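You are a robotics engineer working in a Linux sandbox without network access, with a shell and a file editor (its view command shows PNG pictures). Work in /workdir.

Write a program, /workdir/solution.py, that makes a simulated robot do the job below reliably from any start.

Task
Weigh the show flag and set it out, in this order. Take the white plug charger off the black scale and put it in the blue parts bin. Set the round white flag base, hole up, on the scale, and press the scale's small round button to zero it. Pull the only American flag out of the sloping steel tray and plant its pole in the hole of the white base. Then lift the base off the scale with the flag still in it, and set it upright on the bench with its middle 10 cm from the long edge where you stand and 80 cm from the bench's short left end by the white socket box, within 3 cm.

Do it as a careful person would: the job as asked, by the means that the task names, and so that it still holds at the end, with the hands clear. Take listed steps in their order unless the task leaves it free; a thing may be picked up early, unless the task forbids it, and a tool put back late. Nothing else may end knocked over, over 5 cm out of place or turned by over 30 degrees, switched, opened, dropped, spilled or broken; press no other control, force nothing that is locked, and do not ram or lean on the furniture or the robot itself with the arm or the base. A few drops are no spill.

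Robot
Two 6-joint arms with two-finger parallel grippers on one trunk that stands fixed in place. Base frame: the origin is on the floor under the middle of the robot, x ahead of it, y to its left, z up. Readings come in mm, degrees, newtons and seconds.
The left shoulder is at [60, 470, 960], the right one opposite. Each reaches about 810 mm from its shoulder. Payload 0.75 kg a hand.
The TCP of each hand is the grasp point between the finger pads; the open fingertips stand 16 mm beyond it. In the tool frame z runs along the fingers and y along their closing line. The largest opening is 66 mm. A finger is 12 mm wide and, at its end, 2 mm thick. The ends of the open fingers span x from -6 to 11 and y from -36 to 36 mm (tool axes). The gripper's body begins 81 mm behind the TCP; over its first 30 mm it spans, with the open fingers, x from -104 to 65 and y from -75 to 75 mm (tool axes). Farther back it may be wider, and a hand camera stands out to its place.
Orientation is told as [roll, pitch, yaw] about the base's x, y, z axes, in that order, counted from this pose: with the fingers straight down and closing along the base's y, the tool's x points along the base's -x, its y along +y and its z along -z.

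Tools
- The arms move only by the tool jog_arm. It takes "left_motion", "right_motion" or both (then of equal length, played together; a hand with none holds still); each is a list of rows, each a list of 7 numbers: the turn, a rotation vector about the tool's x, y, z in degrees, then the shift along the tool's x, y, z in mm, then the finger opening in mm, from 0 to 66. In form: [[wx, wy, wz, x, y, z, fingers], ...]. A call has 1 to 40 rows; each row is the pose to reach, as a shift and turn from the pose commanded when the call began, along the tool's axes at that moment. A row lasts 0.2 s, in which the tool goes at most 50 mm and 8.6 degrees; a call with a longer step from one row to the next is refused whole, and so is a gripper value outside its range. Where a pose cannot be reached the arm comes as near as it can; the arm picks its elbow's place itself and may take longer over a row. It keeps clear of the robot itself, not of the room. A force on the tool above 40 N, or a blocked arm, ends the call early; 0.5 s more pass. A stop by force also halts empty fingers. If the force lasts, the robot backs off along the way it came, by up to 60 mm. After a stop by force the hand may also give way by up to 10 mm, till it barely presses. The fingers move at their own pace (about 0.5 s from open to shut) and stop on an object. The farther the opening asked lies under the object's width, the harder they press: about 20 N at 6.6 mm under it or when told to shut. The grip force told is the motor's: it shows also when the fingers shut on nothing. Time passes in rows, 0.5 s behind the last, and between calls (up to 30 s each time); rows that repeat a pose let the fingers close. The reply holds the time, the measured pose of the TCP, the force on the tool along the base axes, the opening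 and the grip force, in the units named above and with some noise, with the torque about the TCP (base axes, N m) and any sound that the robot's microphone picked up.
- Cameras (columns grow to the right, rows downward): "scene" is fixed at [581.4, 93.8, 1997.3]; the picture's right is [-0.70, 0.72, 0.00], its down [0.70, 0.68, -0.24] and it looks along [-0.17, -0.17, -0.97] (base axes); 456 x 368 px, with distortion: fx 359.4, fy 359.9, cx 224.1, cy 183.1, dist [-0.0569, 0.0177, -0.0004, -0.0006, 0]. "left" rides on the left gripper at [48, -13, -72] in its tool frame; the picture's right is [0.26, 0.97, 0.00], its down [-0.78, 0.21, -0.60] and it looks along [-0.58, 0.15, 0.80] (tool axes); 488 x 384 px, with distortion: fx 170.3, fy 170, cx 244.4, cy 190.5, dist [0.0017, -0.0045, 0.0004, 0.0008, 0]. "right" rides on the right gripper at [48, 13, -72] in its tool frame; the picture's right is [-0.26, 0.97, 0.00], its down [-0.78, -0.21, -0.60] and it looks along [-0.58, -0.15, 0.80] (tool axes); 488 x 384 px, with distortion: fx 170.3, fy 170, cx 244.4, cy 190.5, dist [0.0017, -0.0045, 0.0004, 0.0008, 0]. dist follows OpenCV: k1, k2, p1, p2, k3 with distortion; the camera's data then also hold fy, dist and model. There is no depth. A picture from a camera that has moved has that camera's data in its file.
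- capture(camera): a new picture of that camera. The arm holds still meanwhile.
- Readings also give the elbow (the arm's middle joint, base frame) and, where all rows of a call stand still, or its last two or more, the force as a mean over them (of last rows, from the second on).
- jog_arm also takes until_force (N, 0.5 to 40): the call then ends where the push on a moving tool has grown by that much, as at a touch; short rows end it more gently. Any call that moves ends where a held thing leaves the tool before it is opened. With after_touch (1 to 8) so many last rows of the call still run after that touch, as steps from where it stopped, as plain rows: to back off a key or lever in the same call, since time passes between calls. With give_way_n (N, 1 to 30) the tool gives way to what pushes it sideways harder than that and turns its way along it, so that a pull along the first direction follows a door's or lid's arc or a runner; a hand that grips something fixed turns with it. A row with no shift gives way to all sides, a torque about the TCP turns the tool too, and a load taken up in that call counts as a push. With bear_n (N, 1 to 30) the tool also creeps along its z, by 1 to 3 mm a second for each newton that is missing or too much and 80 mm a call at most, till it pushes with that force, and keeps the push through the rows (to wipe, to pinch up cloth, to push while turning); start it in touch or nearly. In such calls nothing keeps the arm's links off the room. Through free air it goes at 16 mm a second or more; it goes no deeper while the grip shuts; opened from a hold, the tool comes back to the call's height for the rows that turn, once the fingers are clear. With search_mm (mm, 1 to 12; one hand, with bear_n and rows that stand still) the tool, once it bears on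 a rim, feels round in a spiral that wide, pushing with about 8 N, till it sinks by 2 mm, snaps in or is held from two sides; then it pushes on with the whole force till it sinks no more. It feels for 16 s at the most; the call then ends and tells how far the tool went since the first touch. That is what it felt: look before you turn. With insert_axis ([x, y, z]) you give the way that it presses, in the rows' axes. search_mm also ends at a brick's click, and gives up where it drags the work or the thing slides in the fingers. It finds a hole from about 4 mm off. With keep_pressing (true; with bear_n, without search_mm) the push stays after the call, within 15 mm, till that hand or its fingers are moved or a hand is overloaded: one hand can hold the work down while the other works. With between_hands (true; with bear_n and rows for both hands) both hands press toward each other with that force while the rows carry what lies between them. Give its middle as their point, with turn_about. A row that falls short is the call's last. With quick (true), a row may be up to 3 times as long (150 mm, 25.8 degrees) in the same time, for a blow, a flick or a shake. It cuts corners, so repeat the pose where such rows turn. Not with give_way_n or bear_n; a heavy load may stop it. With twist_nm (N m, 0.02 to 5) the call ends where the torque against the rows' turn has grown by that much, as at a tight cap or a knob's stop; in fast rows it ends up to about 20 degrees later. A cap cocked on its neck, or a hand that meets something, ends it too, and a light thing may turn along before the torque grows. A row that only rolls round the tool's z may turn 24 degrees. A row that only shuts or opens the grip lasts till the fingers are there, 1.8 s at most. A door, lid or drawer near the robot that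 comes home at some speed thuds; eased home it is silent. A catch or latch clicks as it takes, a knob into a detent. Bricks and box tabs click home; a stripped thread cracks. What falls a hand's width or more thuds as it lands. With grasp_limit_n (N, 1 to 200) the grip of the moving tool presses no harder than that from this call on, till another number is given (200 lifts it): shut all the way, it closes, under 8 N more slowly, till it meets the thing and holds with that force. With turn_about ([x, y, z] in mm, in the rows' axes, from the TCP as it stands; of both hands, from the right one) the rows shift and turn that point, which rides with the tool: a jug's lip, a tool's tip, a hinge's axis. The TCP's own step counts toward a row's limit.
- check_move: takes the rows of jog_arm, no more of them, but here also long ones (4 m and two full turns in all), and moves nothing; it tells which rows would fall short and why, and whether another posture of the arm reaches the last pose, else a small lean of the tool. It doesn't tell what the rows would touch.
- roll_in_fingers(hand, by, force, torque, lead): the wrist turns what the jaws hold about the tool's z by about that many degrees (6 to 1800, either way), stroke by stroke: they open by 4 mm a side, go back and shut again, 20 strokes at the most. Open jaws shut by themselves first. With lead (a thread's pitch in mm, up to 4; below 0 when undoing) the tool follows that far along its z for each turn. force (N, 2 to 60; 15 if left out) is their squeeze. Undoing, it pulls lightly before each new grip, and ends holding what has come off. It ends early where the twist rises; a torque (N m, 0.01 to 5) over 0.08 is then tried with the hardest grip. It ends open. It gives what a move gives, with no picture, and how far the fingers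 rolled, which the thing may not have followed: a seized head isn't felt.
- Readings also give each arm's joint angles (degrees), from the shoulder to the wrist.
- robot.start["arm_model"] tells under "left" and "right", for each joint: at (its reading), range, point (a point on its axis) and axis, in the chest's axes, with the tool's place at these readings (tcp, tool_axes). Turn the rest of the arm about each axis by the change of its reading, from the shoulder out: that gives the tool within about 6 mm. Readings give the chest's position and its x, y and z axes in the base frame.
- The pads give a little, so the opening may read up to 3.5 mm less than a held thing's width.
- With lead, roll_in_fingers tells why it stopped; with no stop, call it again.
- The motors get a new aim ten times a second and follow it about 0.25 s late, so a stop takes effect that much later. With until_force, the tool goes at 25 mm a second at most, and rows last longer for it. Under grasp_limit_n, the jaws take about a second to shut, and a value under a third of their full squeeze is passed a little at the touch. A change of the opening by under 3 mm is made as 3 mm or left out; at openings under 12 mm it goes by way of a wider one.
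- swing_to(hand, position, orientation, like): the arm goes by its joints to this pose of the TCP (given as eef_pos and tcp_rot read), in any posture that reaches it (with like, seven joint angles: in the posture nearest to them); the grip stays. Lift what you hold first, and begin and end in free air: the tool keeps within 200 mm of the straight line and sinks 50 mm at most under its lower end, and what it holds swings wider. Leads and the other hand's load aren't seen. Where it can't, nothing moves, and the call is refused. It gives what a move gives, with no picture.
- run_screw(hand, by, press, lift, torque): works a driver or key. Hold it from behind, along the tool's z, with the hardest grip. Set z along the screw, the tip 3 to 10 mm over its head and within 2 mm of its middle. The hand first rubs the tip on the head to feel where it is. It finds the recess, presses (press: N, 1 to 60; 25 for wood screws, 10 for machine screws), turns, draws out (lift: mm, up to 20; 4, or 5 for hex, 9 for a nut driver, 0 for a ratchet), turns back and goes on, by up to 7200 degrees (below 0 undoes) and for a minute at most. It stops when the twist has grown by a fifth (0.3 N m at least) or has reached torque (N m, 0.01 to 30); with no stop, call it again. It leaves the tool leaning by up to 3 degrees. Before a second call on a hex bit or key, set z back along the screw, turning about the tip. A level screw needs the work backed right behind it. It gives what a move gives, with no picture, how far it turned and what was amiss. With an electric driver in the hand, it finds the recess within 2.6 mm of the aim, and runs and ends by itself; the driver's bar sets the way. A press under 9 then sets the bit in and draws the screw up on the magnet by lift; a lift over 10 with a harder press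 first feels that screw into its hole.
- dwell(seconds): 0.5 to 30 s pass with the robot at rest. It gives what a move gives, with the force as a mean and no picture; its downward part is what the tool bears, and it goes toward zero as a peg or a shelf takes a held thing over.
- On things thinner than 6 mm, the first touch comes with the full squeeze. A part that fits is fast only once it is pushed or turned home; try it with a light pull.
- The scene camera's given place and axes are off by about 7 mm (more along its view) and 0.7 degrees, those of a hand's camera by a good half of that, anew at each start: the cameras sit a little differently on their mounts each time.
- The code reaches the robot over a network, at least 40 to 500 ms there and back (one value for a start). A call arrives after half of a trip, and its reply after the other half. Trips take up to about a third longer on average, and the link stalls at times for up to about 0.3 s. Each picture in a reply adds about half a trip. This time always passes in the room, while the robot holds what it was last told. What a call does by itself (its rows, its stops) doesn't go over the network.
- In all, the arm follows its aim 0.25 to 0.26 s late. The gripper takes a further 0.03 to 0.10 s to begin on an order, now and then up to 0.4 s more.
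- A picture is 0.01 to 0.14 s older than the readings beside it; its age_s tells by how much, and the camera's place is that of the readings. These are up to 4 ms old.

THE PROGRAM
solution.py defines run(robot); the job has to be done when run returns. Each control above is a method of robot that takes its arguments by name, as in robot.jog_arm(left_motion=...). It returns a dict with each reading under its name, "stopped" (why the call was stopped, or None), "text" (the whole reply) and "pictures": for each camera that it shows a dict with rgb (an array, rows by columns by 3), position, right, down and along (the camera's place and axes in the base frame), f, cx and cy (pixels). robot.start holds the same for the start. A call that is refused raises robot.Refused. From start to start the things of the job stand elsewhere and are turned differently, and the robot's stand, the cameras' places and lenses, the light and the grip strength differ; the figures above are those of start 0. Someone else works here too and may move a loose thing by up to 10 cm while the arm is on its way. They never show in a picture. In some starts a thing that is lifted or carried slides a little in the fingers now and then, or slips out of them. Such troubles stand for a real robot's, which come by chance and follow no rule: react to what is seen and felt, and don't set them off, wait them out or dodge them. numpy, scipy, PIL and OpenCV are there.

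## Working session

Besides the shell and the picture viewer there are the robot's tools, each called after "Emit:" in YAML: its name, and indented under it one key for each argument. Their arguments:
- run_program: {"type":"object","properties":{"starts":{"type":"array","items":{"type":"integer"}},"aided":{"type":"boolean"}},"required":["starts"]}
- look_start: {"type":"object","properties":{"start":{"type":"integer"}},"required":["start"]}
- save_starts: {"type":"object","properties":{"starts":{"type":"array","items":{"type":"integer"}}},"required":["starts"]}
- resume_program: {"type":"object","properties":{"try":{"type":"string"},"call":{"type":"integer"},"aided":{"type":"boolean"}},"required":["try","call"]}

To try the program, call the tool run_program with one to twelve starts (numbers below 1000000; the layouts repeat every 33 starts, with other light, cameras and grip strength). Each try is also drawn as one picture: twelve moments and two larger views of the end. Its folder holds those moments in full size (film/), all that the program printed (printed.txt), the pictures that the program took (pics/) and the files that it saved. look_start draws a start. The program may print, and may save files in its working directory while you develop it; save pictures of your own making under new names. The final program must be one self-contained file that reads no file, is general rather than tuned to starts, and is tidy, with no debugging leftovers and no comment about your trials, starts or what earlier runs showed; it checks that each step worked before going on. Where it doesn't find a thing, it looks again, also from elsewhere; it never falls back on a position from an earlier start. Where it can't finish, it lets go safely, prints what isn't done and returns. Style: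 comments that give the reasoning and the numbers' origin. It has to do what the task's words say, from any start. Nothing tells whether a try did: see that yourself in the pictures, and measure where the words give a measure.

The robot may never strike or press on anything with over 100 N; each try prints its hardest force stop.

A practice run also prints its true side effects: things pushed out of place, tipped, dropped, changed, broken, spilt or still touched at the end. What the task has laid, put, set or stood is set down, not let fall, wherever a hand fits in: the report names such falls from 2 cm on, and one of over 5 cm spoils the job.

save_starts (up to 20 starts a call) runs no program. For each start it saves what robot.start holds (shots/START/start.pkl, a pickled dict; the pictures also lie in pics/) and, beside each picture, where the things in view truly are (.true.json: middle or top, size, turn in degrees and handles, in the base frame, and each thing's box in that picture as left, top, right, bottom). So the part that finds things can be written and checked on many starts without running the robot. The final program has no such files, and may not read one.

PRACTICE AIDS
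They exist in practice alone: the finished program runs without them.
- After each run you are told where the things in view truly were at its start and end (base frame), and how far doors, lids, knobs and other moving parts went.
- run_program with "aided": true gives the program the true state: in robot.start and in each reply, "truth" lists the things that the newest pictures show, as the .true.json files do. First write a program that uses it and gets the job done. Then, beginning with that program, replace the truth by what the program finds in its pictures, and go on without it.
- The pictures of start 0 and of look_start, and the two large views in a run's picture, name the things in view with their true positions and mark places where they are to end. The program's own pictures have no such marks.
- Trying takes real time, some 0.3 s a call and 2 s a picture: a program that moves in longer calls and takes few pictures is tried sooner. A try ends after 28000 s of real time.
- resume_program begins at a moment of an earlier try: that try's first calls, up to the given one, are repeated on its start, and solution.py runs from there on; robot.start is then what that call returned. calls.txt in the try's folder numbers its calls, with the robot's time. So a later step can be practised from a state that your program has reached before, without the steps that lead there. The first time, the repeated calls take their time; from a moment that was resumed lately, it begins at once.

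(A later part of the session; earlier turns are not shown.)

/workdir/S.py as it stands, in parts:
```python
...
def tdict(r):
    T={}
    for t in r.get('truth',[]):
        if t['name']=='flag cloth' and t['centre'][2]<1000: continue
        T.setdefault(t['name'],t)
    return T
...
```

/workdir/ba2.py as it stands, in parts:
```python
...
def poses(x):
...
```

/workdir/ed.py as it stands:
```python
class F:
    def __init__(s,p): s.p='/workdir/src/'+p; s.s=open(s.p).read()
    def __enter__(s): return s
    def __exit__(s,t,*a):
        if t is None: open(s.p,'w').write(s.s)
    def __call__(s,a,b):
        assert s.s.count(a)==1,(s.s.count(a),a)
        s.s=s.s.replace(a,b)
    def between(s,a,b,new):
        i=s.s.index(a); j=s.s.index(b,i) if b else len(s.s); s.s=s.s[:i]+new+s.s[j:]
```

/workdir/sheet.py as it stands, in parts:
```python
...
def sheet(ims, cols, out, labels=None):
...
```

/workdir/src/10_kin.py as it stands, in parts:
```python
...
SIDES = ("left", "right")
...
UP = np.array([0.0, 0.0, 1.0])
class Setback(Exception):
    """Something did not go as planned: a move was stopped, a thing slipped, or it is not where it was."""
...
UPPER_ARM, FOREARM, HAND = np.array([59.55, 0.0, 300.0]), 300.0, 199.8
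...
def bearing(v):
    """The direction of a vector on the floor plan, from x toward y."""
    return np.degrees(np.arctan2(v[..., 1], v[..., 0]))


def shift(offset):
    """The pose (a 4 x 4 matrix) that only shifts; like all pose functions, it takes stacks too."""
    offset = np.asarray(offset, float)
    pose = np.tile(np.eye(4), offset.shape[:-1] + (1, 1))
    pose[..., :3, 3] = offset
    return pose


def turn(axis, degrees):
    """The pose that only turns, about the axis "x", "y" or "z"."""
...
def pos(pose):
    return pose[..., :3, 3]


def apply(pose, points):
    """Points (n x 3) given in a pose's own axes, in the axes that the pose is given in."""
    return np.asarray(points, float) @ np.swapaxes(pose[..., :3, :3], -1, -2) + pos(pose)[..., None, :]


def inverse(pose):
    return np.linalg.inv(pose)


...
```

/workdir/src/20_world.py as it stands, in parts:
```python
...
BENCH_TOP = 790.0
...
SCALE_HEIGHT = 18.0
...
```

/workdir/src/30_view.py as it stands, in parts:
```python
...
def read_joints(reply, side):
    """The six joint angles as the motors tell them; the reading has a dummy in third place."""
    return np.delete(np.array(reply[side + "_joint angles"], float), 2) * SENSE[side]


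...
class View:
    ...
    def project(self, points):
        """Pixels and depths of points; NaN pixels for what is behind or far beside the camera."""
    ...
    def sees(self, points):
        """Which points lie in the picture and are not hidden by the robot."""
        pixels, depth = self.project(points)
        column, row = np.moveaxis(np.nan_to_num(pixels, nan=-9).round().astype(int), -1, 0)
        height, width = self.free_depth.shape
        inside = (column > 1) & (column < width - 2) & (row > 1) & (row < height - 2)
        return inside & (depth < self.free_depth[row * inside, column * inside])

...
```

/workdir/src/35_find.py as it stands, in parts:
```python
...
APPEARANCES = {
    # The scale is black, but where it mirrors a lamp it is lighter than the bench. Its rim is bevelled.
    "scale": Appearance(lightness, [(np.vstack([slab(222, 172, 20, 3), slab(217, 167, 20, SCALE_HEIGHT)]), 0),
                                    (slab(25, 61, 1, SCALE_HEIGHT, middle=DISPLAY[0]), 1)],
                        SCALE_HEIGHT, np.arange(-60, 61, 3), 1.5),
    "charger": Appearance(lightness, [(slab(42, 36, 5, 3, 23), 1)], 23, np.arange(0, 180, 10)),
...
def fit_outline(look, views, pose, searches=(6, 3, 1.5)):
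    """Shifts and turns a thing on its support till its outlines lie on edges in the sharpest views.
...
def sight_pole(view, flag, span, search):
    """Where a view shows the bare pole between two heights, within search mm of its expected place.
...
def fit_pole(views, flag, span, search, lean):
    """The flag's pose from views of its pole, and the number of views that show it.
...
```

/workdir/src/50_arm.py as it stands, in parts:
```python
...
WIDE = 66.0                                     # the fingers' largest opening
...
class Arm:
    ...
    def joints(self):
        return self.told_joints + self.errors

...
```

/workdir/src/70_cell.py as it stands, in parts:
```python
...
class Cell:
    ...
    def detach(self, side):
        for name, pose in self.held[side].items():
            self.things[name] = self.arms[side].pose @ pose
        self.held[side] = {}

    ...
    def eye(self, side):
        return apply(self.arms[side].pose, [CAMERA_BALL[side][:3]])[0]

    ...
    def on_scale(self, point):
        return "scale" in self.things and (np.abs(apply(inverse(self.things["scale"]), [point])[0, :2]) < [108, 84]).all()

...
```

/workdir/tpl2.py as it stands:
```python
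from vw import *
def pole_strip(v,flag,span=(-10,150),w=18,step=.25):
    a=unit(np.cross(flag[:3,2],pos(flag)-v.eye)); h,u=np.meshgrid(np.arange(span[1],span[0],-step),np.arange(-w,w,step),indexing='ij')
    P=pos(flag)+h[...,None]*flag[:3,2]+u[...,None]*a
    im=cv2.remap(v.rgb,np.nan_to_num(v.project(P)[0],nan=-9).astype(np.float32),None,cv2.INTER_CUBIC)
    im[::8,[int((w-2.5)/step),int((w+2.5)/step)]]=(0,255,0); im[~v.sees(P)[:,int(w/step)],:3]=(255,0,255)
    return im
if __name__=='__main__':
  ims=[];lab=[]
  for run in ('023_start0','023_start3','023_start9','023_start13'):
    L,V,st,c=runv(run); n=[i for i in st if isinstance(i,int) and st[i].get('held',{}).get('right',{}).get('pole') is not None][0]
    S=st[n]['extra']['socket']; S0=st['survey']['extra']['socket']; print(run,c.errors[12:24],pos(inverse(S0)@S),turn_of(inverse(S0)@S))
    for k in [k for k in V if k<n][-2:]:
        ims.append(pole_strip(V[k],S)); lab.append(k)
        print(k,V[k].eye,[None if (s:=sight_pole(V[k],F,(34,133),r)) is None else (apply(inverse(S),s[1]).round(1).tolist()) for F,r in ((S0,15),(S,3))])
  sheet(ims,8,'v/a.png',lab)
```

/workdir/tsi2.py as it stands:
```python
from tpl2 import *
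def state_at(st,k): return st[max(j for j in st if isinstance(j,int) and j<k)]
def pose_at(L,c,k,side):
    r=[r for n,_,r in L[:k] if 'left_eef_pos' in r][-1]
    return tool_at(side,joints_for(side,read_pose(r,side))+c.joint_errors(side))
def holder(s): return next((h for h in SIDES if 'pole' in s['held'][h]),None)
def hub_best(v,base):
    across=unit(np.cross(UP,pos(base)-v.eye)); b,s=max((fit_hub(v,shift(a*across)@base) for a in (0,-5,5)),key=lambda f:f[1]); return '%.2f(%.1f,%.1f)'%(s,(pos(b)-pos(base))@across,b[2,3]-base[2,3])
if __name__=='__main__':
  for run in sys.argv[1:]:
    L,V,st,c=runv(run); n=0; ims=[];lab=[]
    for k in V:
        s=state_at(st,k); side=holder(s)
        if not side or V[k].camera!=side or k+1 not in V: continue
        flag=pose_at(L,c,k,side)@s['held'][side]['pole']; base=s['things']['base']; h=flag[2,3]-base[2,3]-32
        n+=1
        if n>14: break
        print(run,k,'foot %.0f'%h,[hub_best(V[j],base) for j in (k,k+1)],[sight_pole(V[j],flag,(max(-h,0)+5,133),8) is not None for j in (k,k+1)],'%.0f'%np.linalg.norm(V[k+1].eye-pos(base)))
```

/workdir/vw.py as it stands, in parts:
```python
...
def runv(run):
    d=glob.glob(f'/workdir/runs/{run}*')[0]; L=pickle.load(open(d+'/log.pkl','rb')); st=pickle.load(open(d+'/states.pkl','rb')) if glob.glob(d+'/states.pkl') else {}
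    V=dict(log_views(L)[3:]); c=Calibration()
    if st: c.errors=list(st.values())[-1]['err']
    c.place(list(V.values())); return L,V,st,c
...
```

```bash
cd /workdir && export OMP_NUM_THREADS=1 && cat > tl.py <<'E'
from tsi2 import *
def listing(run,a,b):
    L,V,st,c=runv(run)
    for k in range(a,min(b+1,len(L))):
        n,arg,r=L[k]
        if n=='capture':
            T=tdict(r); print(k,'capture',arg['camera'],{x[:8]:T[x]['centre'] for x in ('flag desk stand','plug charger','small american flag') if x in T}); continue
        side='left' if 'left_motion' in arg or arg.get('hand')=='left' else 'right'
        s=st.get(k,st.get(k-1)); P=pose_at(L,c,k+1,side)
        print(k,n,side,len(arg.get(side+'_motion',[])),'t %.0f'%r['t'],pos(P).round(1),'z',P[:3,2].round(2),'gap',r[side+'_finger_gap'],'J',read_joints(r,side).round(0),{h:(P@p)[:3,3].round(1).tolist() for h,p in s['held'][side].items() if h!='cloth'})
if __name__=='__main__': listing(sys.argv[1],int(sys.argv[2]),int(sys.argv[3]))
E
python tl.py 026_start16 218 240 | cut -c1-230; python tl.py 026_start11 120 146 | cut -c1-200; grep -n "Setback\|STOP" runs/026_start11/printed.txt | cut -c1-200
```

```text
218 capture left {'flag des': [607.0, 98.0, 824.0], 'plug cha': [528.0, 278.0, 812.0], 'small am': [612.0, 102.0, 955.0]}
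219 capture scene {'flag des': [607.0, 98.0, 824.0], 'small am': [612.0, 102.0, 955.0]}
220 jog_arm right 38 t 564 [ 244.9 -502.3 1214.6] z [ 0.4  -0.07 -0.91] gap 30.4 J [ -9. -39.  95.  -1. 100.   4.] {}
221 jog_arm left 1 t 566 [577.2 158.8 895. ] z [ 0.36 -0.61 -0.7 ] gap 66.0 J [-22.  34.  84. -50.  35.  76.] {}
222 jog_arm left 11 t 569 [569.5 111.2 891.2] z [ 0.48 -0.41 -0.78] gap 66.0 J [-34.  36.  78.  -9.  29.  16.] {}
223 jog_arm left 11 t 572 [530.8 138.  863.5] z [ 0.49  0.08 -0.87] gap 66.0 J [-43.  39.  75.  30.  53. -34.] {}
224 jog_arm left 12 t 575 [562.5  87.4 862.3] z [ 0.85  0.08 -0.53] gap 66.0 J [ -50.   47.   74.   73.   48. -101.] {}
225 capture left {'flag des': [607.0, 98.0, 824.0], 'small am': [612.0, 102.0, 955.0]}
226 capture scene {'flag des': [607.0, 98.0, 824.0], 'plug cha': [528.0, 278.0, 812.0], 'small am': [612.0, 102.0, 955.0]}
227 jog_arm left 8 t 578 [590.7  94.1 844.4] z [ 0.84  0.08 -0.54] gap 66.0 J [-47.  52.  68.  72.  46. -98.] {}
228 jog_arm left 2 t 580 [591.9  94.  846.2] z [ 0.84  0.08 -0.53] gap 66.0 J [-47.  52.  68.  72.  46. -98.] {}
229 jog_arm left 6 t 582 [611.4  96.3 831.7] z [ 0.84  0.08 -0.53] gap 66.0 J [-45.  56.  63.  72.  45. -96.] {}
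230 jog_arm left 2 t 583 [612.3  96.3 831.8] z [ 0.84  0.08 -0.53] gap 66.0 J [-45.  56.  62.  72.  45. -96.] {}
231 jog_arm left 1 t 584 [613.8  95.6 832.4] z [ 0.84  0.07 -0.53] gap 17.4 J [-45.  56.  62.  72.  44. -95.] {'base': [619.7, 96.2, 804.7], 'pole': [619.7, 96.2, 811.7]}
232 jog_arm left 7 t 587 [611.9  96.4 858.5] z [ 0.84  0.07 -0.54] gap 17.4 J [-45.  52.  63.  68.  45. -90.] {'base': [617.5, 97.2, 830.7], 'pole': [617.6, 97.2, 837.7]}
233 jog_arm left 18 t 591 [432.2 -55.5 845.4] z [ 0.83 -0.07 -0.55] gap 17.4 J [-68.  55.  60.  66.  56. -96.] {'base': [437.5, -55.6, 817.5], 'pole': [437.6, -55.7, 824.5]}
234 jog_arm left 4 t 593 [432.4 -56.2 828.5] z [ 0.84 -0.08 -0.53] gap 17.4 J [ -68.   57.   61.   68.   56. -100.] {'base': [438.2, -56.6, 800.8], 'pole': [438.2, -56.6, 807.8]}
235 jog_arm left 3 t 594 [432.1 -57.2 816.8] z [ 0.84 -0.08 -0.53] gap 17.4 J [ -68.   58.   61.   69.   55. -102.] {'base': [437.9, -57.9, 789.1], 'pole': [437.9, -57.8, 796.1]}
236 jog_arm left 1 t 596 [432.1 -57.7 816.9] z [ 0.84 -0.08 -0.53] gap 56.4 J [ -68.   58.   60.   69.   55. -102.] {}
237 jog_arm left 13 t 599 [385.9 -52.1 847.8] z [ 0.84 -0.08 -0.53] gap 56.4 J [ -72.   50.   70.   69.   58. -105.] {}
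238 capture left {'flag des': [422.0, -55.0, 806.0], 'plug cha': [528.0, 278.0, 812.0], 'small am': [426.0, -58.0, 937.0]}
239 jog_arm left 10 t 603 [334.  -45.6 916.7] z [ 0.55 -0.26 -0.8 ] gap 56.4 J [-70.  32.  78.  36.  49. -92.] {}
240 jog_arm left 30 t 609 [ 244.5  502.5 1217.5] z [ 0.4   0.07 -0.91] gap 56.4 J [ 11. -39.  95.  -0. 102.   3.] {}
120 capture scene {'flag des': [454.0, -398.0, 806.0], 'plug cha': [464.0, -230.0, 820.0], 'small am': [490.0, -730.0, 1082.0]}
121 capture scene {'flag des': [454.0, -398.0, 806.0], 'plug cha': [464.0, -230.0, 820.0], 'small am': [490.0, -730.0, 1082.0]}
122 jog_arm left 12 t 373 [ 157.   481.9 1255.6] z [ 0.27  0.19 -0.95] gap 66.0 J [-30. -42.  84.  21. 126. -19.] {}
123 jog_arm right 1 t 374 [ 244.4 -502.3 1219.3] z [ 0.41 -0.07 -0.91] gap 66.0 J [-10. -39.  94.  -1.  97.   4.] {}
124 jog_arm right 25 t 380 [ 457.6 -241.2  882.1] z [ 0.01  0.   -1.  ] gap 66.0 J [ 31.  26.  88.  -2.  62. -55.] {}
125 capture right {'flag des': [454.0, -398.0, 806.0], 'plug cha': [464.0, -230.0, 820.0], 'small am': [490.0, -730.0, 1082.0]}
126 capture scene {'flag des': [454.0, -398.0, 806.0], 'plug cha': [464.0, -230.0, 820.0], 'small am': [490.0, -730.0, 1082.0]}
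127 jog_arm left 12 t 381 [ 156.6  482.  1255.2] z [ 0.26  0.19 -0.95] gap 66.0 J [-29. -41.  84.  20. 126. -18.] {}
128 jog_arm right 8 t 383 [ 457.2 -241.4  853.7] z [ 0.01  0.01 -1.  ] gap 66.0 J [ 31.  28.  91.  -1.  58. -56.] {}
129 jog_arm right 2 t 384 [ 455.4 -241.9  851.5] z [ 0.  0. -1.] gap 66.0 J [ 31.  28.  91.  -1.  58. -55.] {}
130 jog_arm right 6 t 386 [ 456.3 -241.6  826.4] z [ 0. -0. -1.] gap 66.0 J [ 31.  31.  92.  -2.  55. -55.] {}
131 jog_arm right 1 t 388 [ 455.9 -241.   825.5] z [ 0. -0. -1.] gap 35.0 J [ 31.  31.  92.  -1.  54. -56.] {'charger': [454.8, -242.1, 808.0]}
132 jog_arm right 7 t 390 [ 456.6 -239.6  854.2] z [ 0.  0. -1.] gap 35.0 J [ 31.  28.  90.  -1.  59. -55.] {'charger': [455.5, -240.6, 836.7]}
133 jog_arm right 13 t 393 [ 537.9  -44.9 1043.2] z [ 0.58  0.52 -0.63] gap 35.0 J [ 42.  26.  70.  -0.  30. -40.] {'charger': [547.2, -36.3, 1031.1]}
134 jog_arm right 13 t 396 [381.3 -75.2 891.4] z [ 0. -0. -1.] gap 35.0 J [ 52.  35.  70.  -1.  72. -26.] {'charger': [380.1, -76.1, 873.9]}
135 capture right {'flag des': [454.0, -398.0, 806.0], 'plug cha': [390.0, -66.0, 881.0], 'small am': [490.0, -730.0, 1082.0]}
136 capture scene {'flag des': [454.0, -398.0, 806.0], 'plug cha': [390.0, -66.0, 881.0], 'small am': [490.0, -730.0, 1082.0]}
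137 jog_arm left 12 t 397 [ 156.4  482.1 1254.5] z [ 0.25  0.19 -0.95] gap 66.0 J [-29. -41.  84.  20. 126. -18.] {}
138 jog_arm right 12 t 400 [378.8 -74.3 837.9] z [ 0. -0. -1.] gap 35.0 J [ 52.  39.  75.  -2.  64. -28.] {'charger': [377.6, -75.3, 820.4]}
139 jog_arm right 3 t 401 [380.3 -72.3 829.5] z [ 0.01  0.01 -1.  ] gap 35.0 J [ 52.  40.  75.  -1.  62. -28.] {'charger': [379.2, -73.1, 812.0]}
140 jog_arm right 1 t 402 [379.3 -73.3 826.3] z [ 0.  0. -1.] gap 46.0 J [ 52.  40.  75.  -1.  62. -28.] {}
141 jog_arm right 16 t 406 [381.1 -73.9 891.5] z [ 0. -0. -1.] gap 46.0 J [ 52.  35.  70.  -2.  72. -28.] {}
142 jog_arm right 8 t 408 [ 371.8 -100.1  914.6] z [ 0.06  0.25 -0.97] gap 46.0 J [ 48.  21.  91.   7.  53. -28.] {}
143 capture right {'flag des': [454.0, -398.0, 806.0], 'plug cha': [391.0, -73.0, 816.0], 'small am': [490.0, -730.0, 1082.0]}
144 capture scene {'flag des': [454.0, -398.0, 806.0], 'plug cha': [391.0, -73.0, 816.0], 'small am': [490.0, -730.0, 1082.0]}
145 jog_arm left 12 t 410 [ 155.9  483.6 1253.8] z [ 0.25  0.19 -0.95] gap 66.0 J [-27. -41.  84.  20. 126. -17.] {}
146 jog_arm right 1 t 411 [ 371.9 -100.5  915. ] z [ 0.06  0.25 -0.97] gap 66.0 J [ 48.  20.  92.   7.  53. -27.] {}
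2:Setback: the bench's edges are not to be seen.
22:   [154] STOP stopped in row 5 (right hand): the held thing left the tool; the commanded pose is now the measured one
23:Setback: right arm: stopped in row 5 (right hand): the held thing left the tool; the commanded pose is now the measured one.
```

```bash
cd /workdir && export OMP_NUM_THREADS=1 && head -12 runs/026_start11/printed.txt | cut -c1-250; python tl.py 026_start11 52 64 | cut -c1-200; python - <<'E'
from tsi2 import *
L,V,st,c=runv('026_start16'); old=None
for k in range(125,240):
    if k in st and 'base' in st[k]['things']:
        p=pos(st[k]['things']['base'])
        if old is None or np.abs(p-old).max()>.05:
            T=tdict(L[k][2]); print(k,L[k][0],L[k][1].get('camera'),p,T.get('flag desk stand',{}).get('centre'), V[k].eye-p if k in V else '')
        old=p
print(c.errors)
E
```

```text
   [53] left hand out of reach, approached as far as the arm can: row 16 (row 16: joint 5 at its end (1 is at the shoulder); short by 25.0 mm and 7.0 degrees)
Setback: the bench's edges are not to be seen.
   [61] left hand out of reach, approached as far as the arm can: row 7 (row 7: joint 5 at its end (1 is at the shoulder); short by 23.0 mm and 8.0 degrees)
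   [83] left hand out of reach, approached as far as the arm can: row 1 (row 1: joint 5 at its end (1 is at the shoulder); short by 8.0 mm and 2.0 degrees)
   [84] left hand out of reach, approached as far as the arm can: row 22 (row 22: the arm is stretched; short by 16.0 mm and 3.0 degrees)
   [85] left hand out of reach, approached as far as the arm can: row 38 (row 38: the arm is stretched; short by 13.0 mm and 2.0 degrees)
   [86] left hand out of reach, approached as far as the arm can: row 1 (row 1: the arm is stretched; short by 16.0 mm and 3.0 degrees)
   [88] left hand out of reach, approached as far as the arm can: row 2 (row 2: the arm is stretched; short by 10.0 mm and 1.0 degrees)
   [89] left hand out of reach, approached as far as the arm can: row 1 (row 1: the arm is stretched; short by 14.0 mm and 0.0 degrees)
   [90] left hand out of reach, approached as far as the arm can: row 2 (row 2: the arm is stretched; short by 19.0 mm and 2.0 degrees)
   [114] left hand out of reach, approached as far as the arm can: row 31 (row 31: joint 5 at its end (1 is at the shoulder); short by 11.0 mm and 5.0 degrees)
   [117] left hand out of reach, approached as far as the arm can: row 2 (row 2: joint 5 at its end (1 is at the shoulder); short by 12.0 mm and 5.0 degrees)
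52 jog_arm left 23 t 143 [ 221.2  435.5 1290.5] z [ 0.88 -0.21 -0.42] gap 66.0 J [-27. -60. 105.  14.  70.  -4.] {}
53 jog_arm left 29 t 147 [ 204.3  560.5 1225.4] z [ 0.72  0.49 -0.5 ] gap 66.0 J [-83. -63. 117.  76. 127. -94.] {}
54 capture left {'flag des': [454.0, -398.0, 806.0], 'plug cha': [464.0, -230.0, 820.0], 'small am': [490.0, -730.0, 1082.0]}
55 jog_arm left 37 t 155 [ 208.8  761.3 1351.6] z [ 0.71  0.46 -0.53] gap 66.0 J [ 89. -17.  67. -45.  87.  12.] {}
56 capture left {'flag des': [454.0, -398.0, 806.0], 'plug cha': [464.0, -230.0, 820.0], 'small am': [490.0, -730.0, 1082.0]}
57 jog_arm left 24 t 161 [ 102.   646.3 1325.8] z [ 0.57  0.44 -0.69] gap 66.0 J [130. -30.  74. -58. 119.   6.] {}
58 capture scene {'flag des': [454.0, -398.0, 806.0], 'plug cha': [464.0, -230.0, 820.0], 'small am': [490.0, -730.0, 1082.0]}
59 jog_arm left 1 t 168 [ 102.8  645.4 1325.6] z [ 0.57  0.44 -0.7 ] gap 66.0 J [130. -30.  74. -58. 119.   6.] {}
60 jog_arm right 1 t 168 [ 235.  -498.9 1216.5] z [ 0.38 -0.05 -0.93] gap 66.0 J [-10. -39.  94.   0. 100.   0.] {}
61 jog_arm left 36 t 171 [  11.7  624.8 1266.5] z [ 0.4   0.42 -0.82] gap 66.0 J [151. -29.  83. -45. 126.  -0.] {}
62 jog_arm right 20 t 175 [ 281.2 -403.1  967.4] z [ 0.24  0.5  -0.83] gap 66.0 J [-10. -30. 143.  36.  60. -97.] {}
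63 capture right {'flag des': [454.0, -398.0, 806.0], 'plug cha': [464.0, -230.0, 820.0], 'small am': [490.0, -730.0, 1082.0]}
64 jog_arm right 19 t 180 [ 439.5 -430.2  935.8] z [ 0.12  0.   -0.99] gap 66.0 J [  7.   5. 109.  -2.  57.   7.] {}
127 jog_arm None [608.83  97.25 804.69] [606.0, 97.0, 824.0] 
129 capture left [612.71  92.99 804.69] [606.0, 97.0, 824.0] [-80.26  85.99 122.69]
134 capture scene [613.31  93.65 804.69] [606.0, 97.0, 824.0] [-106.32  153.61 1176.05]
142 capture left [613.43  92.97 804.69] [606.0, 97.0, 824.0] [-163.02  -17.54  108.67]
201 capture right [610.92  95.42 804.69] [606.0, 97.0, 824.0] [-110.48 -103.33   78.74]
218 capture left [614.62  91.92 804.69] [607.0, 98.0, 824.0] [-94.98 132.57 102.84]
226 capture scene [619.67  96.22 804.69] [607.0, 98.0, 824.0] [-112.68  151.04 1176.05]
236 jog_arm None [437.91 -58.38 789.18] [422.0, -55.0, 806.0] 
238 capture left [425.14 -56.04 789.18] [422.0, -55.0, 806.0] [-126.15   -3.57   57.63]
[-0.44  0.16 -0.23  0.21 -1.43 -2.73  0.1   0.04  0.06 -3.82  0.03  0.3  -0.72 -0.1  -0.04  1.1   0.26 -4.52  0.04  0.32  0.1   1.41  1.46 -9.16  0.14  0.36  0.45  1.19 -0.26  7.31]
```

```bash
cd /workdir && export OMP_NUM_THREADS=1 && cat > tms.py <<'E'
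from tsi2 import *
# own-view fits in make_sure (own view followed by a scene view)
ims=[];lab=[]
for run in sys.argv[1:]:
    L,V,st,c=runv(run)
    for k in V:
        if V[k].camera in SIDES and k+1 in V and V[k+1].camera=='scene' and L[k-1][0]!='capture' and k-1 in st:
            s=st[k-1]; side=V[k].camera
            if 'base' not in s['things'] or s['held'][side]: continue
            P=pose_at(L,c,k,side); b=s['things']['base']
            if np.linalg.norm(pos(P@shift([0,0,63]))-pos(b)-24*UP)>8: continue
            p,sh=fit_outline(APPEARANCES['base'],[V[k]],b); p2,sh2=fit_outline(APPEARANCES['base'],[V[k+1]],b)
            print(run,k,'own %.2f'%sh,(pos(p)-pos(b))[:2],'scene %.2f'%sh2,(pos(p2)-pos(b))[:2],'z %.1f'%b[2,3],'true',(tdict(L[k][2]).get('flag desk stand',{'centre':[0,0,0]})['centre']-pos(b))[:2],'eye',(V[k].eye-pos(b)).round(0),hub_best(V[k],b))
            if 'pole' in s['things'] and np.linalg.norm(pos(s['things']['pole'])-pos(b))<20: ims.append(V[k].rgb); lab.append(run[-2:]+' %d'%k)
sheet(ims[:6],3,'v/a.png',lab[:6])
E
python tms.py 026_start3 026_start10 026_start11 026_start13 026_start16 026_start18 024_start0 024_start9
```

```text
026_start3 92 own 0.87 [ 1.34 -0.19] scene 1.00 [ 0.18 -0.44] z 790.0 true [-1.23 -8.29] eye [-134.   24.   69.] 0.77(-0.1,0.6)
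026_start3 113 own 1.00 [-2.76  0.23] scene nan [0. 0.] z 789.0 true [-1.96 -5.75] eye [-49.  75. 148.] 0.57(-2.0,-2.1)
026_start3 127 own 0.89 [ 3.66 -2.88] scene nan [0. 0.] z 805.8 true [ 5.44 -8.68] eye [-50.  74. 148.] 0.56(1.8,6.1)
026_start3 230 own 0.61 [4.97 7.84] scene 0.98 [0.66 1.53] z 805.8 true [ 3.27 -5.79] eye [-107. -105.   54.] 0.53(1.5,3.1)
026_start10 89 own 0.85 [1.14 0.26] scene nan [0. 0.] z 790.0 true [-6.05 -1.9 ] eye [-129.   45.   73.] 0.79(0.6,0.4)
026_start10 108 own 0.74 [-0.22 -0.65] scene nan [0. 0.] z 788.0 true [-6.57 -2.03] eye [-105.   12.  123.] 0.80(-0.4,0.4)
026_start10 125 own 0.91 [-0.09 -1.8 ] scene nan [0. 0.] z 805.9 true [-6.25 -4.4 ] eye [-105.   21.  127.] 0.66(-1.7,0.5)
026_start10 216 own 0.79 [2.26 3.2 ] scene nan [0. 0.] z 805.9 true [-7.07 -0.35] eye [-139.  -28.   60.] 0.58(2.8,0.7)
026_start11 148 own 0.90 [-0.42 -1.5 ] scene 1.00 [-0.07  0.14] z 790.0 true [10.18  1.71] eye [-42. -79. 145.] 0.79(-0.3,-1.8)
026_start11 165 own 1.00 [-0.22 -1.02] scene 1.00 [0.54 0.66] z 790.0 true [10.11  2.67] eye [-54. -72. 146.] 0.78(-0.4,-1.1)
026_start11 182 own 1.00 [1.4  1.26] scene 1.00 [0.65 1.32] z 806.2 true [10.53  4.54] eye [-42. -79. 147.] 0.76(-0.7,3.9)
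026_start11 263 own 0.85 [0.24 0.44] scene 1.00 [-0.86 -0.03] z 806.2 true [8.33 3.08] eye [-139.   60.   51.] 0.68(0.6,-0.5)
026_start13 86 own 0.02 [-0.71  4.42] scene nan [0. 0.] z 790.0 true [-44.93  38.21] eye [-58. -61. 140.] 0.19(-7.2,3.9)
026_start13 97 own 1.00 [-0.42 -1.27] scene nan [0. 0.] z 790.0 true [5.74 1.28] eye [-27. -81. 137.] 0.73(-0.0,-1.6)
026_start13 111 own 1.00 [-0.58 -0.63] scene nan [0. 0.] z 808.8 true [5.96 2.54] eye [-27. -78. 137.] 0.74(0.1,-0.7)
026_start13 239 own 0.85 [-6.05  1.53] scene 0.86 [-1.01 -0.68] z 808.8 true [5.42 0.2 ] eye [-136.   38.   51.] 0.67(-0.1,-3.1)
026_start16 90 own 0.85 [ 1.62 -0.13] scene 1.00 [ 0.67 -0.76] z 790.0 true [-1.56  1.42] eye [-120.   62.   96.] 0.83(0.5,0.7)
026_start16 111 own 0.82 [0.94 1.67] scene nan [0. 0.] z 790.0 true [-2.6   0.97] eye [-44. 102. 117.] 0.71(1.4,-1.0)
026_start16 129 own 0.83 [ 3.88 -4.27] scene nan [0. 0.] z 804.7 true [-2.83 -0.25] eye [-76.  82. 123.] 0.69(-0.3,5.8)
026_start16 225 own 0.65 [5.05 4.3 ] scene 0.91 [-3.02  2.45] z 804.7 true [-7.62  6.08] eye [-136.  -28.   56.] 0.51(4.0,2.3)
026_start18 119 own 0.89 [-0.38  1.62] scene 1.00 [ 2.25 -0.76] z 790.0 true [0.37 0.8 ] eye [-126.   53.   66.] 0.65(1.4,-0.5)
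026_start18 200 own 0.48 [-4.76  3.32] scene 1.00 [-1.89  1.65] z 805.5 true [-4.05  3.66] eye [-139.   -7.   52.] 0.52(3.6,1.7)
024_start0 91 own 0.87 [ 0.25 -0.27] scene 0.96 [ 0.61 -0.95] z 790.0 true [ 5.55 -2.85] eye [-44.  95. 111.] 0.82(0.4,0.3)
024_start0 110 own 0.77 [-0.33 -0.61] scene 1.00 [ 0.84 -0.18] z 808.0 true [ 5.58 -3.04] eye [-90. -53. 110.] 0.83(-0.2,-0.5)
024_start0 124 own 0.69 [ 0.28 -1.07] scene 1.00 [ 1.72 -0.64] z 807.4 true [ 6.58 -2.93] eye [-90. -52. 109.] 0.83(-1.1,0.8)
024_start0 226 own 0.85 [-4.74 -3.88] scene 0.73 [-3.97 -3.82] z 807.4 true [ 0.74 -6.83] eye [  2. 133.  54.] 0.73(-4.5,1.4)
024_start9 88 own 0.05 [3.14 0.41] scene 0.18 [ -9.35 -13.33] z 790.0 true [ 11.53 -98.79] eye [-69.  48. 140.] 0.06(5.0,6.0)
024_start9 99 own 0.82 [ 0.18 -1.18] scene nan [0. 0.] z 790.0 true [ 2.19 -4.76] eye [-10. 128.  88.] 0.67(-0.2,1.0)
024_start9 115 own 0.76 [ 6.32 12.48] scene 1.00 [ 7.5  10.03] z 807.1 true [9.02 9.13] eye [-112.   64.   87.] 0.29(3.8,4.2)
024_start9 182 own 0.81 [2.65 0.1 ] scene 0.58 [-0.07 -1.88] z 807.1 true [ 2.35 -2.04] eye [-126.   60.   49.] 0.59(1.1,0.7)
```

View /workdir/v/a.png

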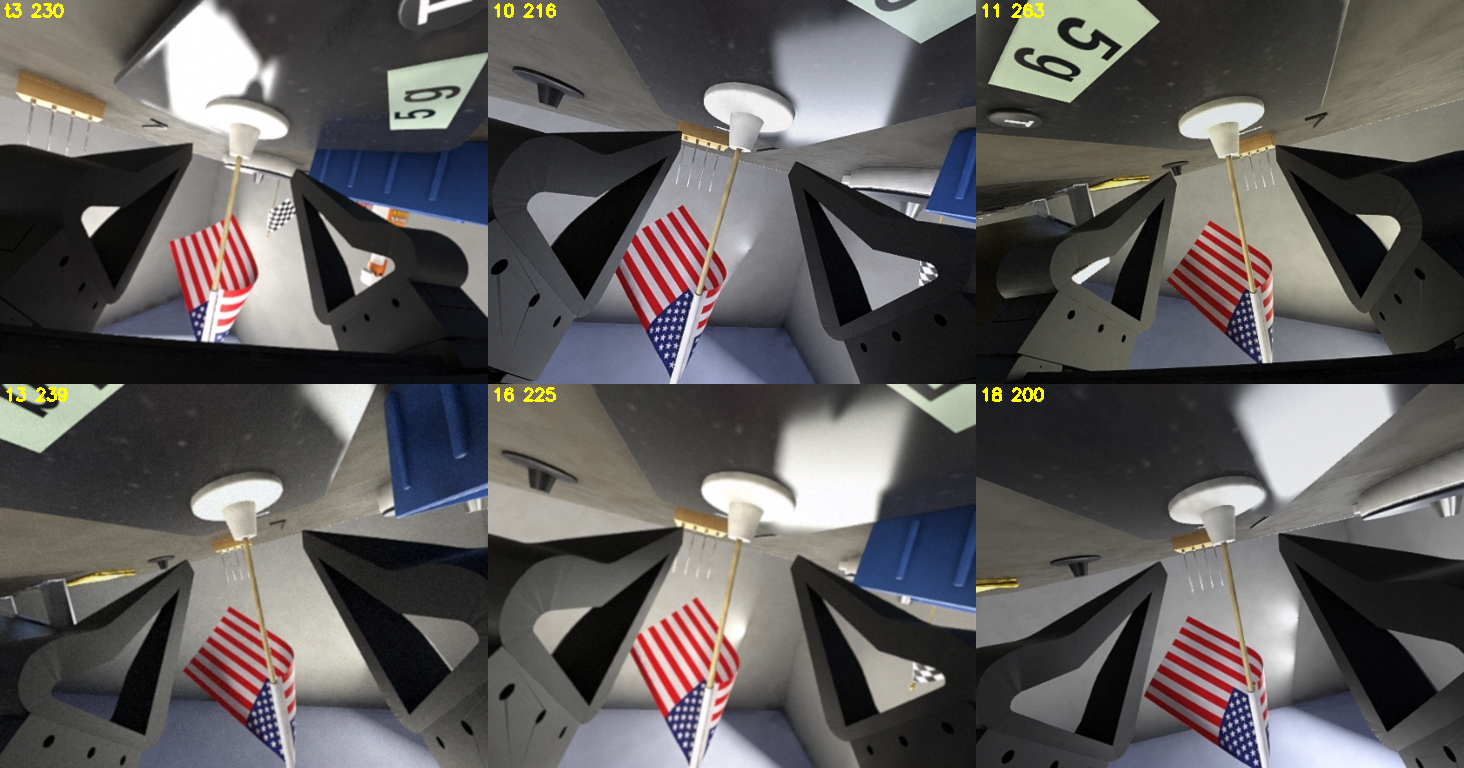

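```bash
cd /workdir && export OMP_NUM_THREADS=1 && python - <<'E'
from ed import F
with F('20_world.py') as r:
    r('''        """For each row of joint angles, the distance to each obstacle; -inf if out of range."""
        rows = np.reshape(joints, (-1, 6))
        result = np.full((len(rows), len(self.frames) + 1), -np.inf)
        usable = np.flatnonzero(in_range(rows))
''','''        """For each row of joint angles, the distance to each obstacle; -inf if out of range.

        The line above the shoulder counts as one: with the wrist near it, the arm loses its way.
        """
        rows = np.reshape(joints, (-1, 6))
        result = np.full((len(rows), len(self.frames) + 2), -np.inf)
        usable = np.flatnonzero(in_range(rows))
        result[usable, -1] = wrist_reach(rows[usable]) - 60
''')
    r("result[part] = np.maximum(","result[part, :-1] = np.maximum(")
with F('10_kin.py') as r:
    r('''def in_range(joints):''','''def wrist_reach(joints):
    """How far the wrist lies before the vertical through the shoulder."""
    shoulder, forearm = np.radians(joints[..., 1]), np.radians(joints[..., 1] + joints[..., 2])
    return UPPER_ARM[0] * np.cos(shoulder) + UPPER_ARM[2] * np.sin(shoulder) + FOREARM * np.sin(forearm)


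def in_range(joints):''')
with F('50_arm.py') as r:
    r('''self.gap = link.reply[side + "_finger_gap"]         # as last ordered''','''self.gap = min(self.width, WIDE)                    # as last ordered''')
    r('''            if reply["stopped"]:
                self.command_known = False
                raise Setback(f"{self.side} arm: {reply['stopped']}")
            if "leant on" in reply["text"]:
                raise Setback(f"the {self.side} arm has met something")
''','''            trouble = reply["stopped"] or next((words for words in reply if "out of reach" in words or "leant" in words), None)
            if trouble:
                self.command_known = False
                raise Setback(f"{self.side} arm: {trouble}")
''')
with F('70_cell.py') as r:
    r('''    def detach(self, side):
        for name, pose in self.held[side].items():
            self.things[name] = self.arms[side].pose @ pose
        self.held[side] = {}
''','''    def detach(self, side):
        """Notes that a hand has let go. The charger or the base then stands level on the bench or the scale."""
        poses, self.held[side] = {name: self.arms[side].pose @ pose for name, pose in self.held[side].items()}, {}
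        landing = np.eye(4)
        for name in {"charger", "base"} & set(poses):
            pose = poses[name]
            floor = BENCH_TOP + SCALE_HEIGHT * self.on_scale(pos(pose))
            landing = shift([*pos(pose)[:2], floor]) @ turn("z", bearing(pose[:3, 0])) @ inverse(pose)
        self.things.update({name: landing @ pose for name, pose in poses.items()})
''')
with F('80_move.py') as r:
    r('''                for name in held:
                    place = pos(self.things[name])
                    floor = BENCH_TOP + SCALE_HEIGHT * self.on_scale(place)
                    self.things[name] = shift([*place[:2], floor]) @ turn("z", bearing(self.things[name][:3, 0]))
''','')
E
python tl.py 026_start16 142 185 | cut -c1-220; grep -c "out of reach" runs/02[346]*/printed.txt
```

```text
142 capture left {'flag des': [606.0, 97.0, 824.0], 'plug cha': [528.0, 278.0, 812.0], 'small am': [539.0, -380.0, 1082.0]}
143 capture scene {'flag des': [606.0, 97.0, 824.0], 'plug cha': [528.0, 278.0, 812.0], 'small am': [539.0, -380.0, 1082.0]}
144 jog_arm left 31 t 387 [ 242.9  504.2 1222.1] z [ 0.42  0.08 -0.91] gap 66.0 J [ 11. -39.  94.  -0. 102.   3.] {}
145 jog_arm right 20 t 392 [ 382.5 -345.8 1128.7] z [ 0.95  0.19 -0.26] gap 20.0 J [ 34. -38. 138. -75.  22.  72.] {}
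146 jog_arm right 12 t 395 [ 395.9 -359.4 1060.7] z [ 0.97  0.   -0.23] gap 20.0 J [  39.  -27.  146. -108.   38.   66.] {}
147 capture right {'flag des': [606.0, 97.0, 824.0], 'plug cha': [528.0, 278.0, 812.0], 'small am': [539.0, -380.0, 1082.0]}
148 jog_arm right 1 t 397 [ 395.7 -360.  1059.3] z [ 0.97 -0.   -0.24] gap 30.0 J [  39.  -26.  146. -107.   38.   65.] {}
149 jog_arm right 14 t 401 [ 455.4 -316.1 1172.6] z [ 0.99 -0.03 -0.1 ] gap 30.0 J [ 40. -18. 122. -98.  41. 105.] {}
150 jog_arm right 18 t 405 [ 553.5 -254.9 1157.3] z [ 0.74 -0.15 -0.66] gap 30.0 J [ 36.  14.  67. -38.  66. 113.] {}
151 jog_arm right 12 t 408 [ 532.1 -329.7 1069.8] z [ 0.2  -0.64 -0.74] gap 30.0 J [ 33.  32.  51. -43. 105. 105.] {}
152 capture right {'flag des': [606.0, 97.0, 824.0], 'plug cha': [528.0, 278.0, 812.0], 'small am': [539.0, -380.0, 1082.0]}
153 jog_arm right 9 t 411 [ 536.1 -349.  1044.1] z [ 0.2  -0.63 -0.75] gap 30.0 J [ 30.  30.  60. -42.  98. 109.] {}
154 jog_arm right 2 t 413 [ 533.5 -349.6 1046.3] z [ 0.2  -0.64 -0.75] gap 30.0 J [ 30.  30.  60. -42.  99. 108.] {}
155 jog_arm right 6 t 415 [ 539.8 -366.4 1028.1] z [ 0.2  -0.64 -0.74] gap 30.0 J [ 28.  29.  65. -42.  94. 110.] {}
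156 jog_arm right 1 t 416 [ 539.7 -366.5 1028.3] z [ 0.2  -0.64 -0.74] gap 3.4 J [ 28.  29.  65. -42.  94. 110.] {'pole': [541.3, -350.3, 946.8]}
157 jog_arm right 1 t 417 [ 539.6 -366.6 1028.4] z [ 0.21 -0.64 -0.74] gap 3.4 J [ 28.  29.  65. -42.  94. 110.] {'pole': [541.3, -350.3, 946.9]}
158 jog_arm right 3 t 418 [ 539.9 -367.6 1034.2] z [ 0.2  -0.64 -0.74] gap 3.4 J [ 28.  29.  64. -42.  95. 109.] {'pole': [541.1, -351.6, 952.6]}
159 jog_arm right 3 t 420 [ 540.3 -368.8 1039.2] z [ 0.2  -0.63 -0.75] gap 3.4 J [ 28.  28.  63. -42.  95. 108.] {'pole': [541.4, -352.1, 957.8]}
160 jog_arm right 3 t 421 [ 540.1 -369.9 1045.1] z [ 0.2  -0.64 -0.75] gap 3.4 J [ 28.  28.  62. -42.  96. 108.] {'pole': [541.4, -353.4, 963.6]}
161 jog_arm right 3 t 423 [ 539.9 -370.8 1051.6] z [ 0.21 -0.64 -0.74] gap 3.4 J [ 28.  28.  61. -43.  96. 107.] {'pole': [541.4, -354.5, 970.1]}
162 jog_arm right 3 t 424 [ 540.  -373.5 1058.7] z [ 0.21 -0.63 -0.74] gap 3.4 J [ 28.  28.  61. -43.  97. 106.] {'pole': [541.8, -357.1, 977.2]}
163 jog_arm right 7 t 426 [ 540.3 -378.9 1083.3] z [ 0.21 -0.63 -0.74] gap 3.4 J [ 27.  28.  56. -43. 100. 102.] {'pole': [542.1, -362.5, 1001.8]}
164 capture right {'flag des': [606.0, 97.0, 824.0], 'plug cha': [528.0, 278.0, 812.0], 'small am': [540.0, -391.0, 1137.0]}
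165 jog_arm right 19 t 432 [ 539.7 -378.2 1082.9] z [ 0.2  -0.79 -0.58] gap 3.4 J [ 30.  31.  57. -55. 103. 102.] {'pole': [541.6, -381.3, 999.7]}
166 jog_arm right 10 t 435 [ 634.4 -411.4 1085.3] z [ 0.43 -0.69 -0.58] gap 3.4 J [ 23.  38.  45. -55.  86.  83.] {'pole': [637.0, -413.5, 1002.1]}
167 jog_arm right 27 t 441 [ 704.9 -266.3 1037.6] z [ 0.82 -0.04 -0.58] gap 3.4 J [ 24.  37.  56. -35.  41.  48.] {'pole': [708.4, -265.4, 954.4]}
168 jog_arm right 29 t 448 [416.4  -1.2 975.2] z [ 0.79  0.22 -0.57] gap 3.4 J [ 66.  27.  84. -62.  45.  92.] {'pole': [419.5, 1.3, 892.0]}
169 jog_arm right 1 t 448 [416.3  -1.3 975.2] z [ 0.79  0.22 -0.57] gap 3.4 J [ 66.  27.  84. -62.  45.  92.] {'pole': [419.4, 1.1, 892.0]}
170 capture right {'flag des': [606.0, 97.0, 824.0], 'plug cha': [528.0, 278.0, 812.0], 'small am': [415.0, 1.0, 1030.0]}
171 jog_arm left 1 t 450 [ 240.   503.6 1220.3] z [ 0.42  0.08 -0.91] gap 30.0 J [ 10. -40.  95.   0. 102.   2.] {}
172 jog_arm left 30 t 457 [428.8  49.3 970.2] z [-0.14 -0.8  -0.58] gap 30.0 J [-33.  28.  83. -61.  61.  98.] {}
173 capture left {'flag des': [606.0, 97.0, 824.0], 'plug cha': [528.0, 278.0, 812.0], 'small am': [415.0, 1.0, 1032.0]}
174 jog_arm left 1 t 459 [428.7  48.6 969.9] z [-0.14 -0.8  -0.58] gap 50.0 J [-33.  28.  83. -61.  61.  99.] {}
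175 capture scene {'flag des': [606.0, 97.0, 824.0], 'plug cha': [528.0, 278.0, 812.0], 'small am': [415.0, 1.0, 1032.0]}
176 jog_arm left 30 t 466 [ 241.7  503.5 1222.1] z [ 0.42  0.08 -0.91] gap 50.0 J [ 11. -40.  94.  -0. 102.   3.] {}
177 jog_arm right 2 t 467 [415.6  -0.3 975. ] z [ 0.79  0.22 -0.57] gap 3.4 J [ 66.  27.  84. -63.  45.  92.] {'pole': [418.9, 2.4, 891.8]}
178 jog_arm right 1 t 468 [415.5  -0.1 975.1] z [ 0.79  0.22 -0.57] gap 3.4 J [ 66.  27.  84. -62.  45.  92.] {'pole': [418.6, 2.5, 891.9]}
179 capture right {'flag des': [606.0, 97.0, 824.0], 'plug cha': [528.0, 278.0, 812.0], 'small am': [414.0, 1.0, 1030.0]}
180 jog_arm left 1 t 470 [ 241.3  503.4 1221.6] z [ 0.41  0.08 -0.91] gap 30.0 J [ 10. -40.  94.   1. 102.   2.] {}
181 jog_arm left 30 t 477 [427.5  49.8 971.3] z [-0.14 -0.8  -0.58] gap 30.0 J [-33.  28.  83. -60.  61.  98.] {}
182 capture left {'flag des': [606.0, 97.0, 824.0], 'plug cha': [528.0, 278.0, 812.0], 'small am': [414.0, 2.0, 1031.0]}
183 jog_arm left 7 t 480 [423.1  25.3 956. ] z [-0.13 -0.79 -0.59] gap 30.0 J [-36.  31.  81. -60.  58.  97.] {}
184 jog_arm left 2 t 481 [423.3  25.2 954.4] z [-0.13 -0.79 -0.6 ] gap 30.0 J [-36.  31.  81. -60.  58.  97.] {}
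185 jog_arm left 6 t 483 [420.3   5.8 937.1] z [-0.13 -0.79 -0.6 ] gap 30.0 J [-38.  34.  79. -61.  55.  98.] {}
runs/023_start0/printed.txt:0
runs/023_start13/printed.txt:0
runs/023_start3/printed.txt:0
runs/023_start9/printed.txt:0
runs/024_start0/printed.txt:0
runs/024_start13/printed.txt:0
runs/024_start3/printed.txt:8
runs/024_start9/printed.txt:0
runs/026_start10/printed.txt:0
runs/026_start11/printed.txt:26
runs/026_start13/printed.txt:0
runs/026_start16/printed.txt:0
runs/026_start18/printed.txt:0
runs/026_start3/printed.txt:0
```

```bash
cd /workdir && export OMP_NUM_THREADS=1 && python - <<'E'
from tsi2 import *
L,V,st,c=runv('026_start16')
ims=[]
for k in (170,173,179,182):
    s=st[k-1]; flag=pose_at(L,c,k,'right')@s['held']['right']['pole']; h=pos(inverse(s['held']['right']['pole']))[2]-2.9
    print(k,[sight_pole(V[k],flag,(4,h-15),q) is not None for q in (8,3)], V[k].sees(apply(flag,np.arange(4,h-15,2.)[:,None]*UP)).sum(), fit_pole([V[k]],flag,(4,h-15),8,2)[0][:3,3]-pos(flag))
    im=cv2.resize(V[k].rgb,None,fx=1.4,fy=1.4); 
    vis=np.isfinite(V[k].free_depth); im[cv2.resize(np.uint8(vis),im.shape[1::-1])>0]//=2
    for p in V[k].project(apply(flag,np.arange(0,h,6.)[:,None]*UP))[0]: cv2.circle(im,(p*1.4).astype(int).tolist(),1,(0,255,0),-1)
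    ims.append(im)
sheet(ims,2,'v/a.png')
E
```

```text
170 [True, True] 30 [-0.01  0.13  0.  ]
173 [False, False] 30 [0. 0. 0.]
179 [True, True] 30 [-0.02  0.17  0.  ]
182 [True, True] 29 [ 1.25 -0.07 -0.  ]
```

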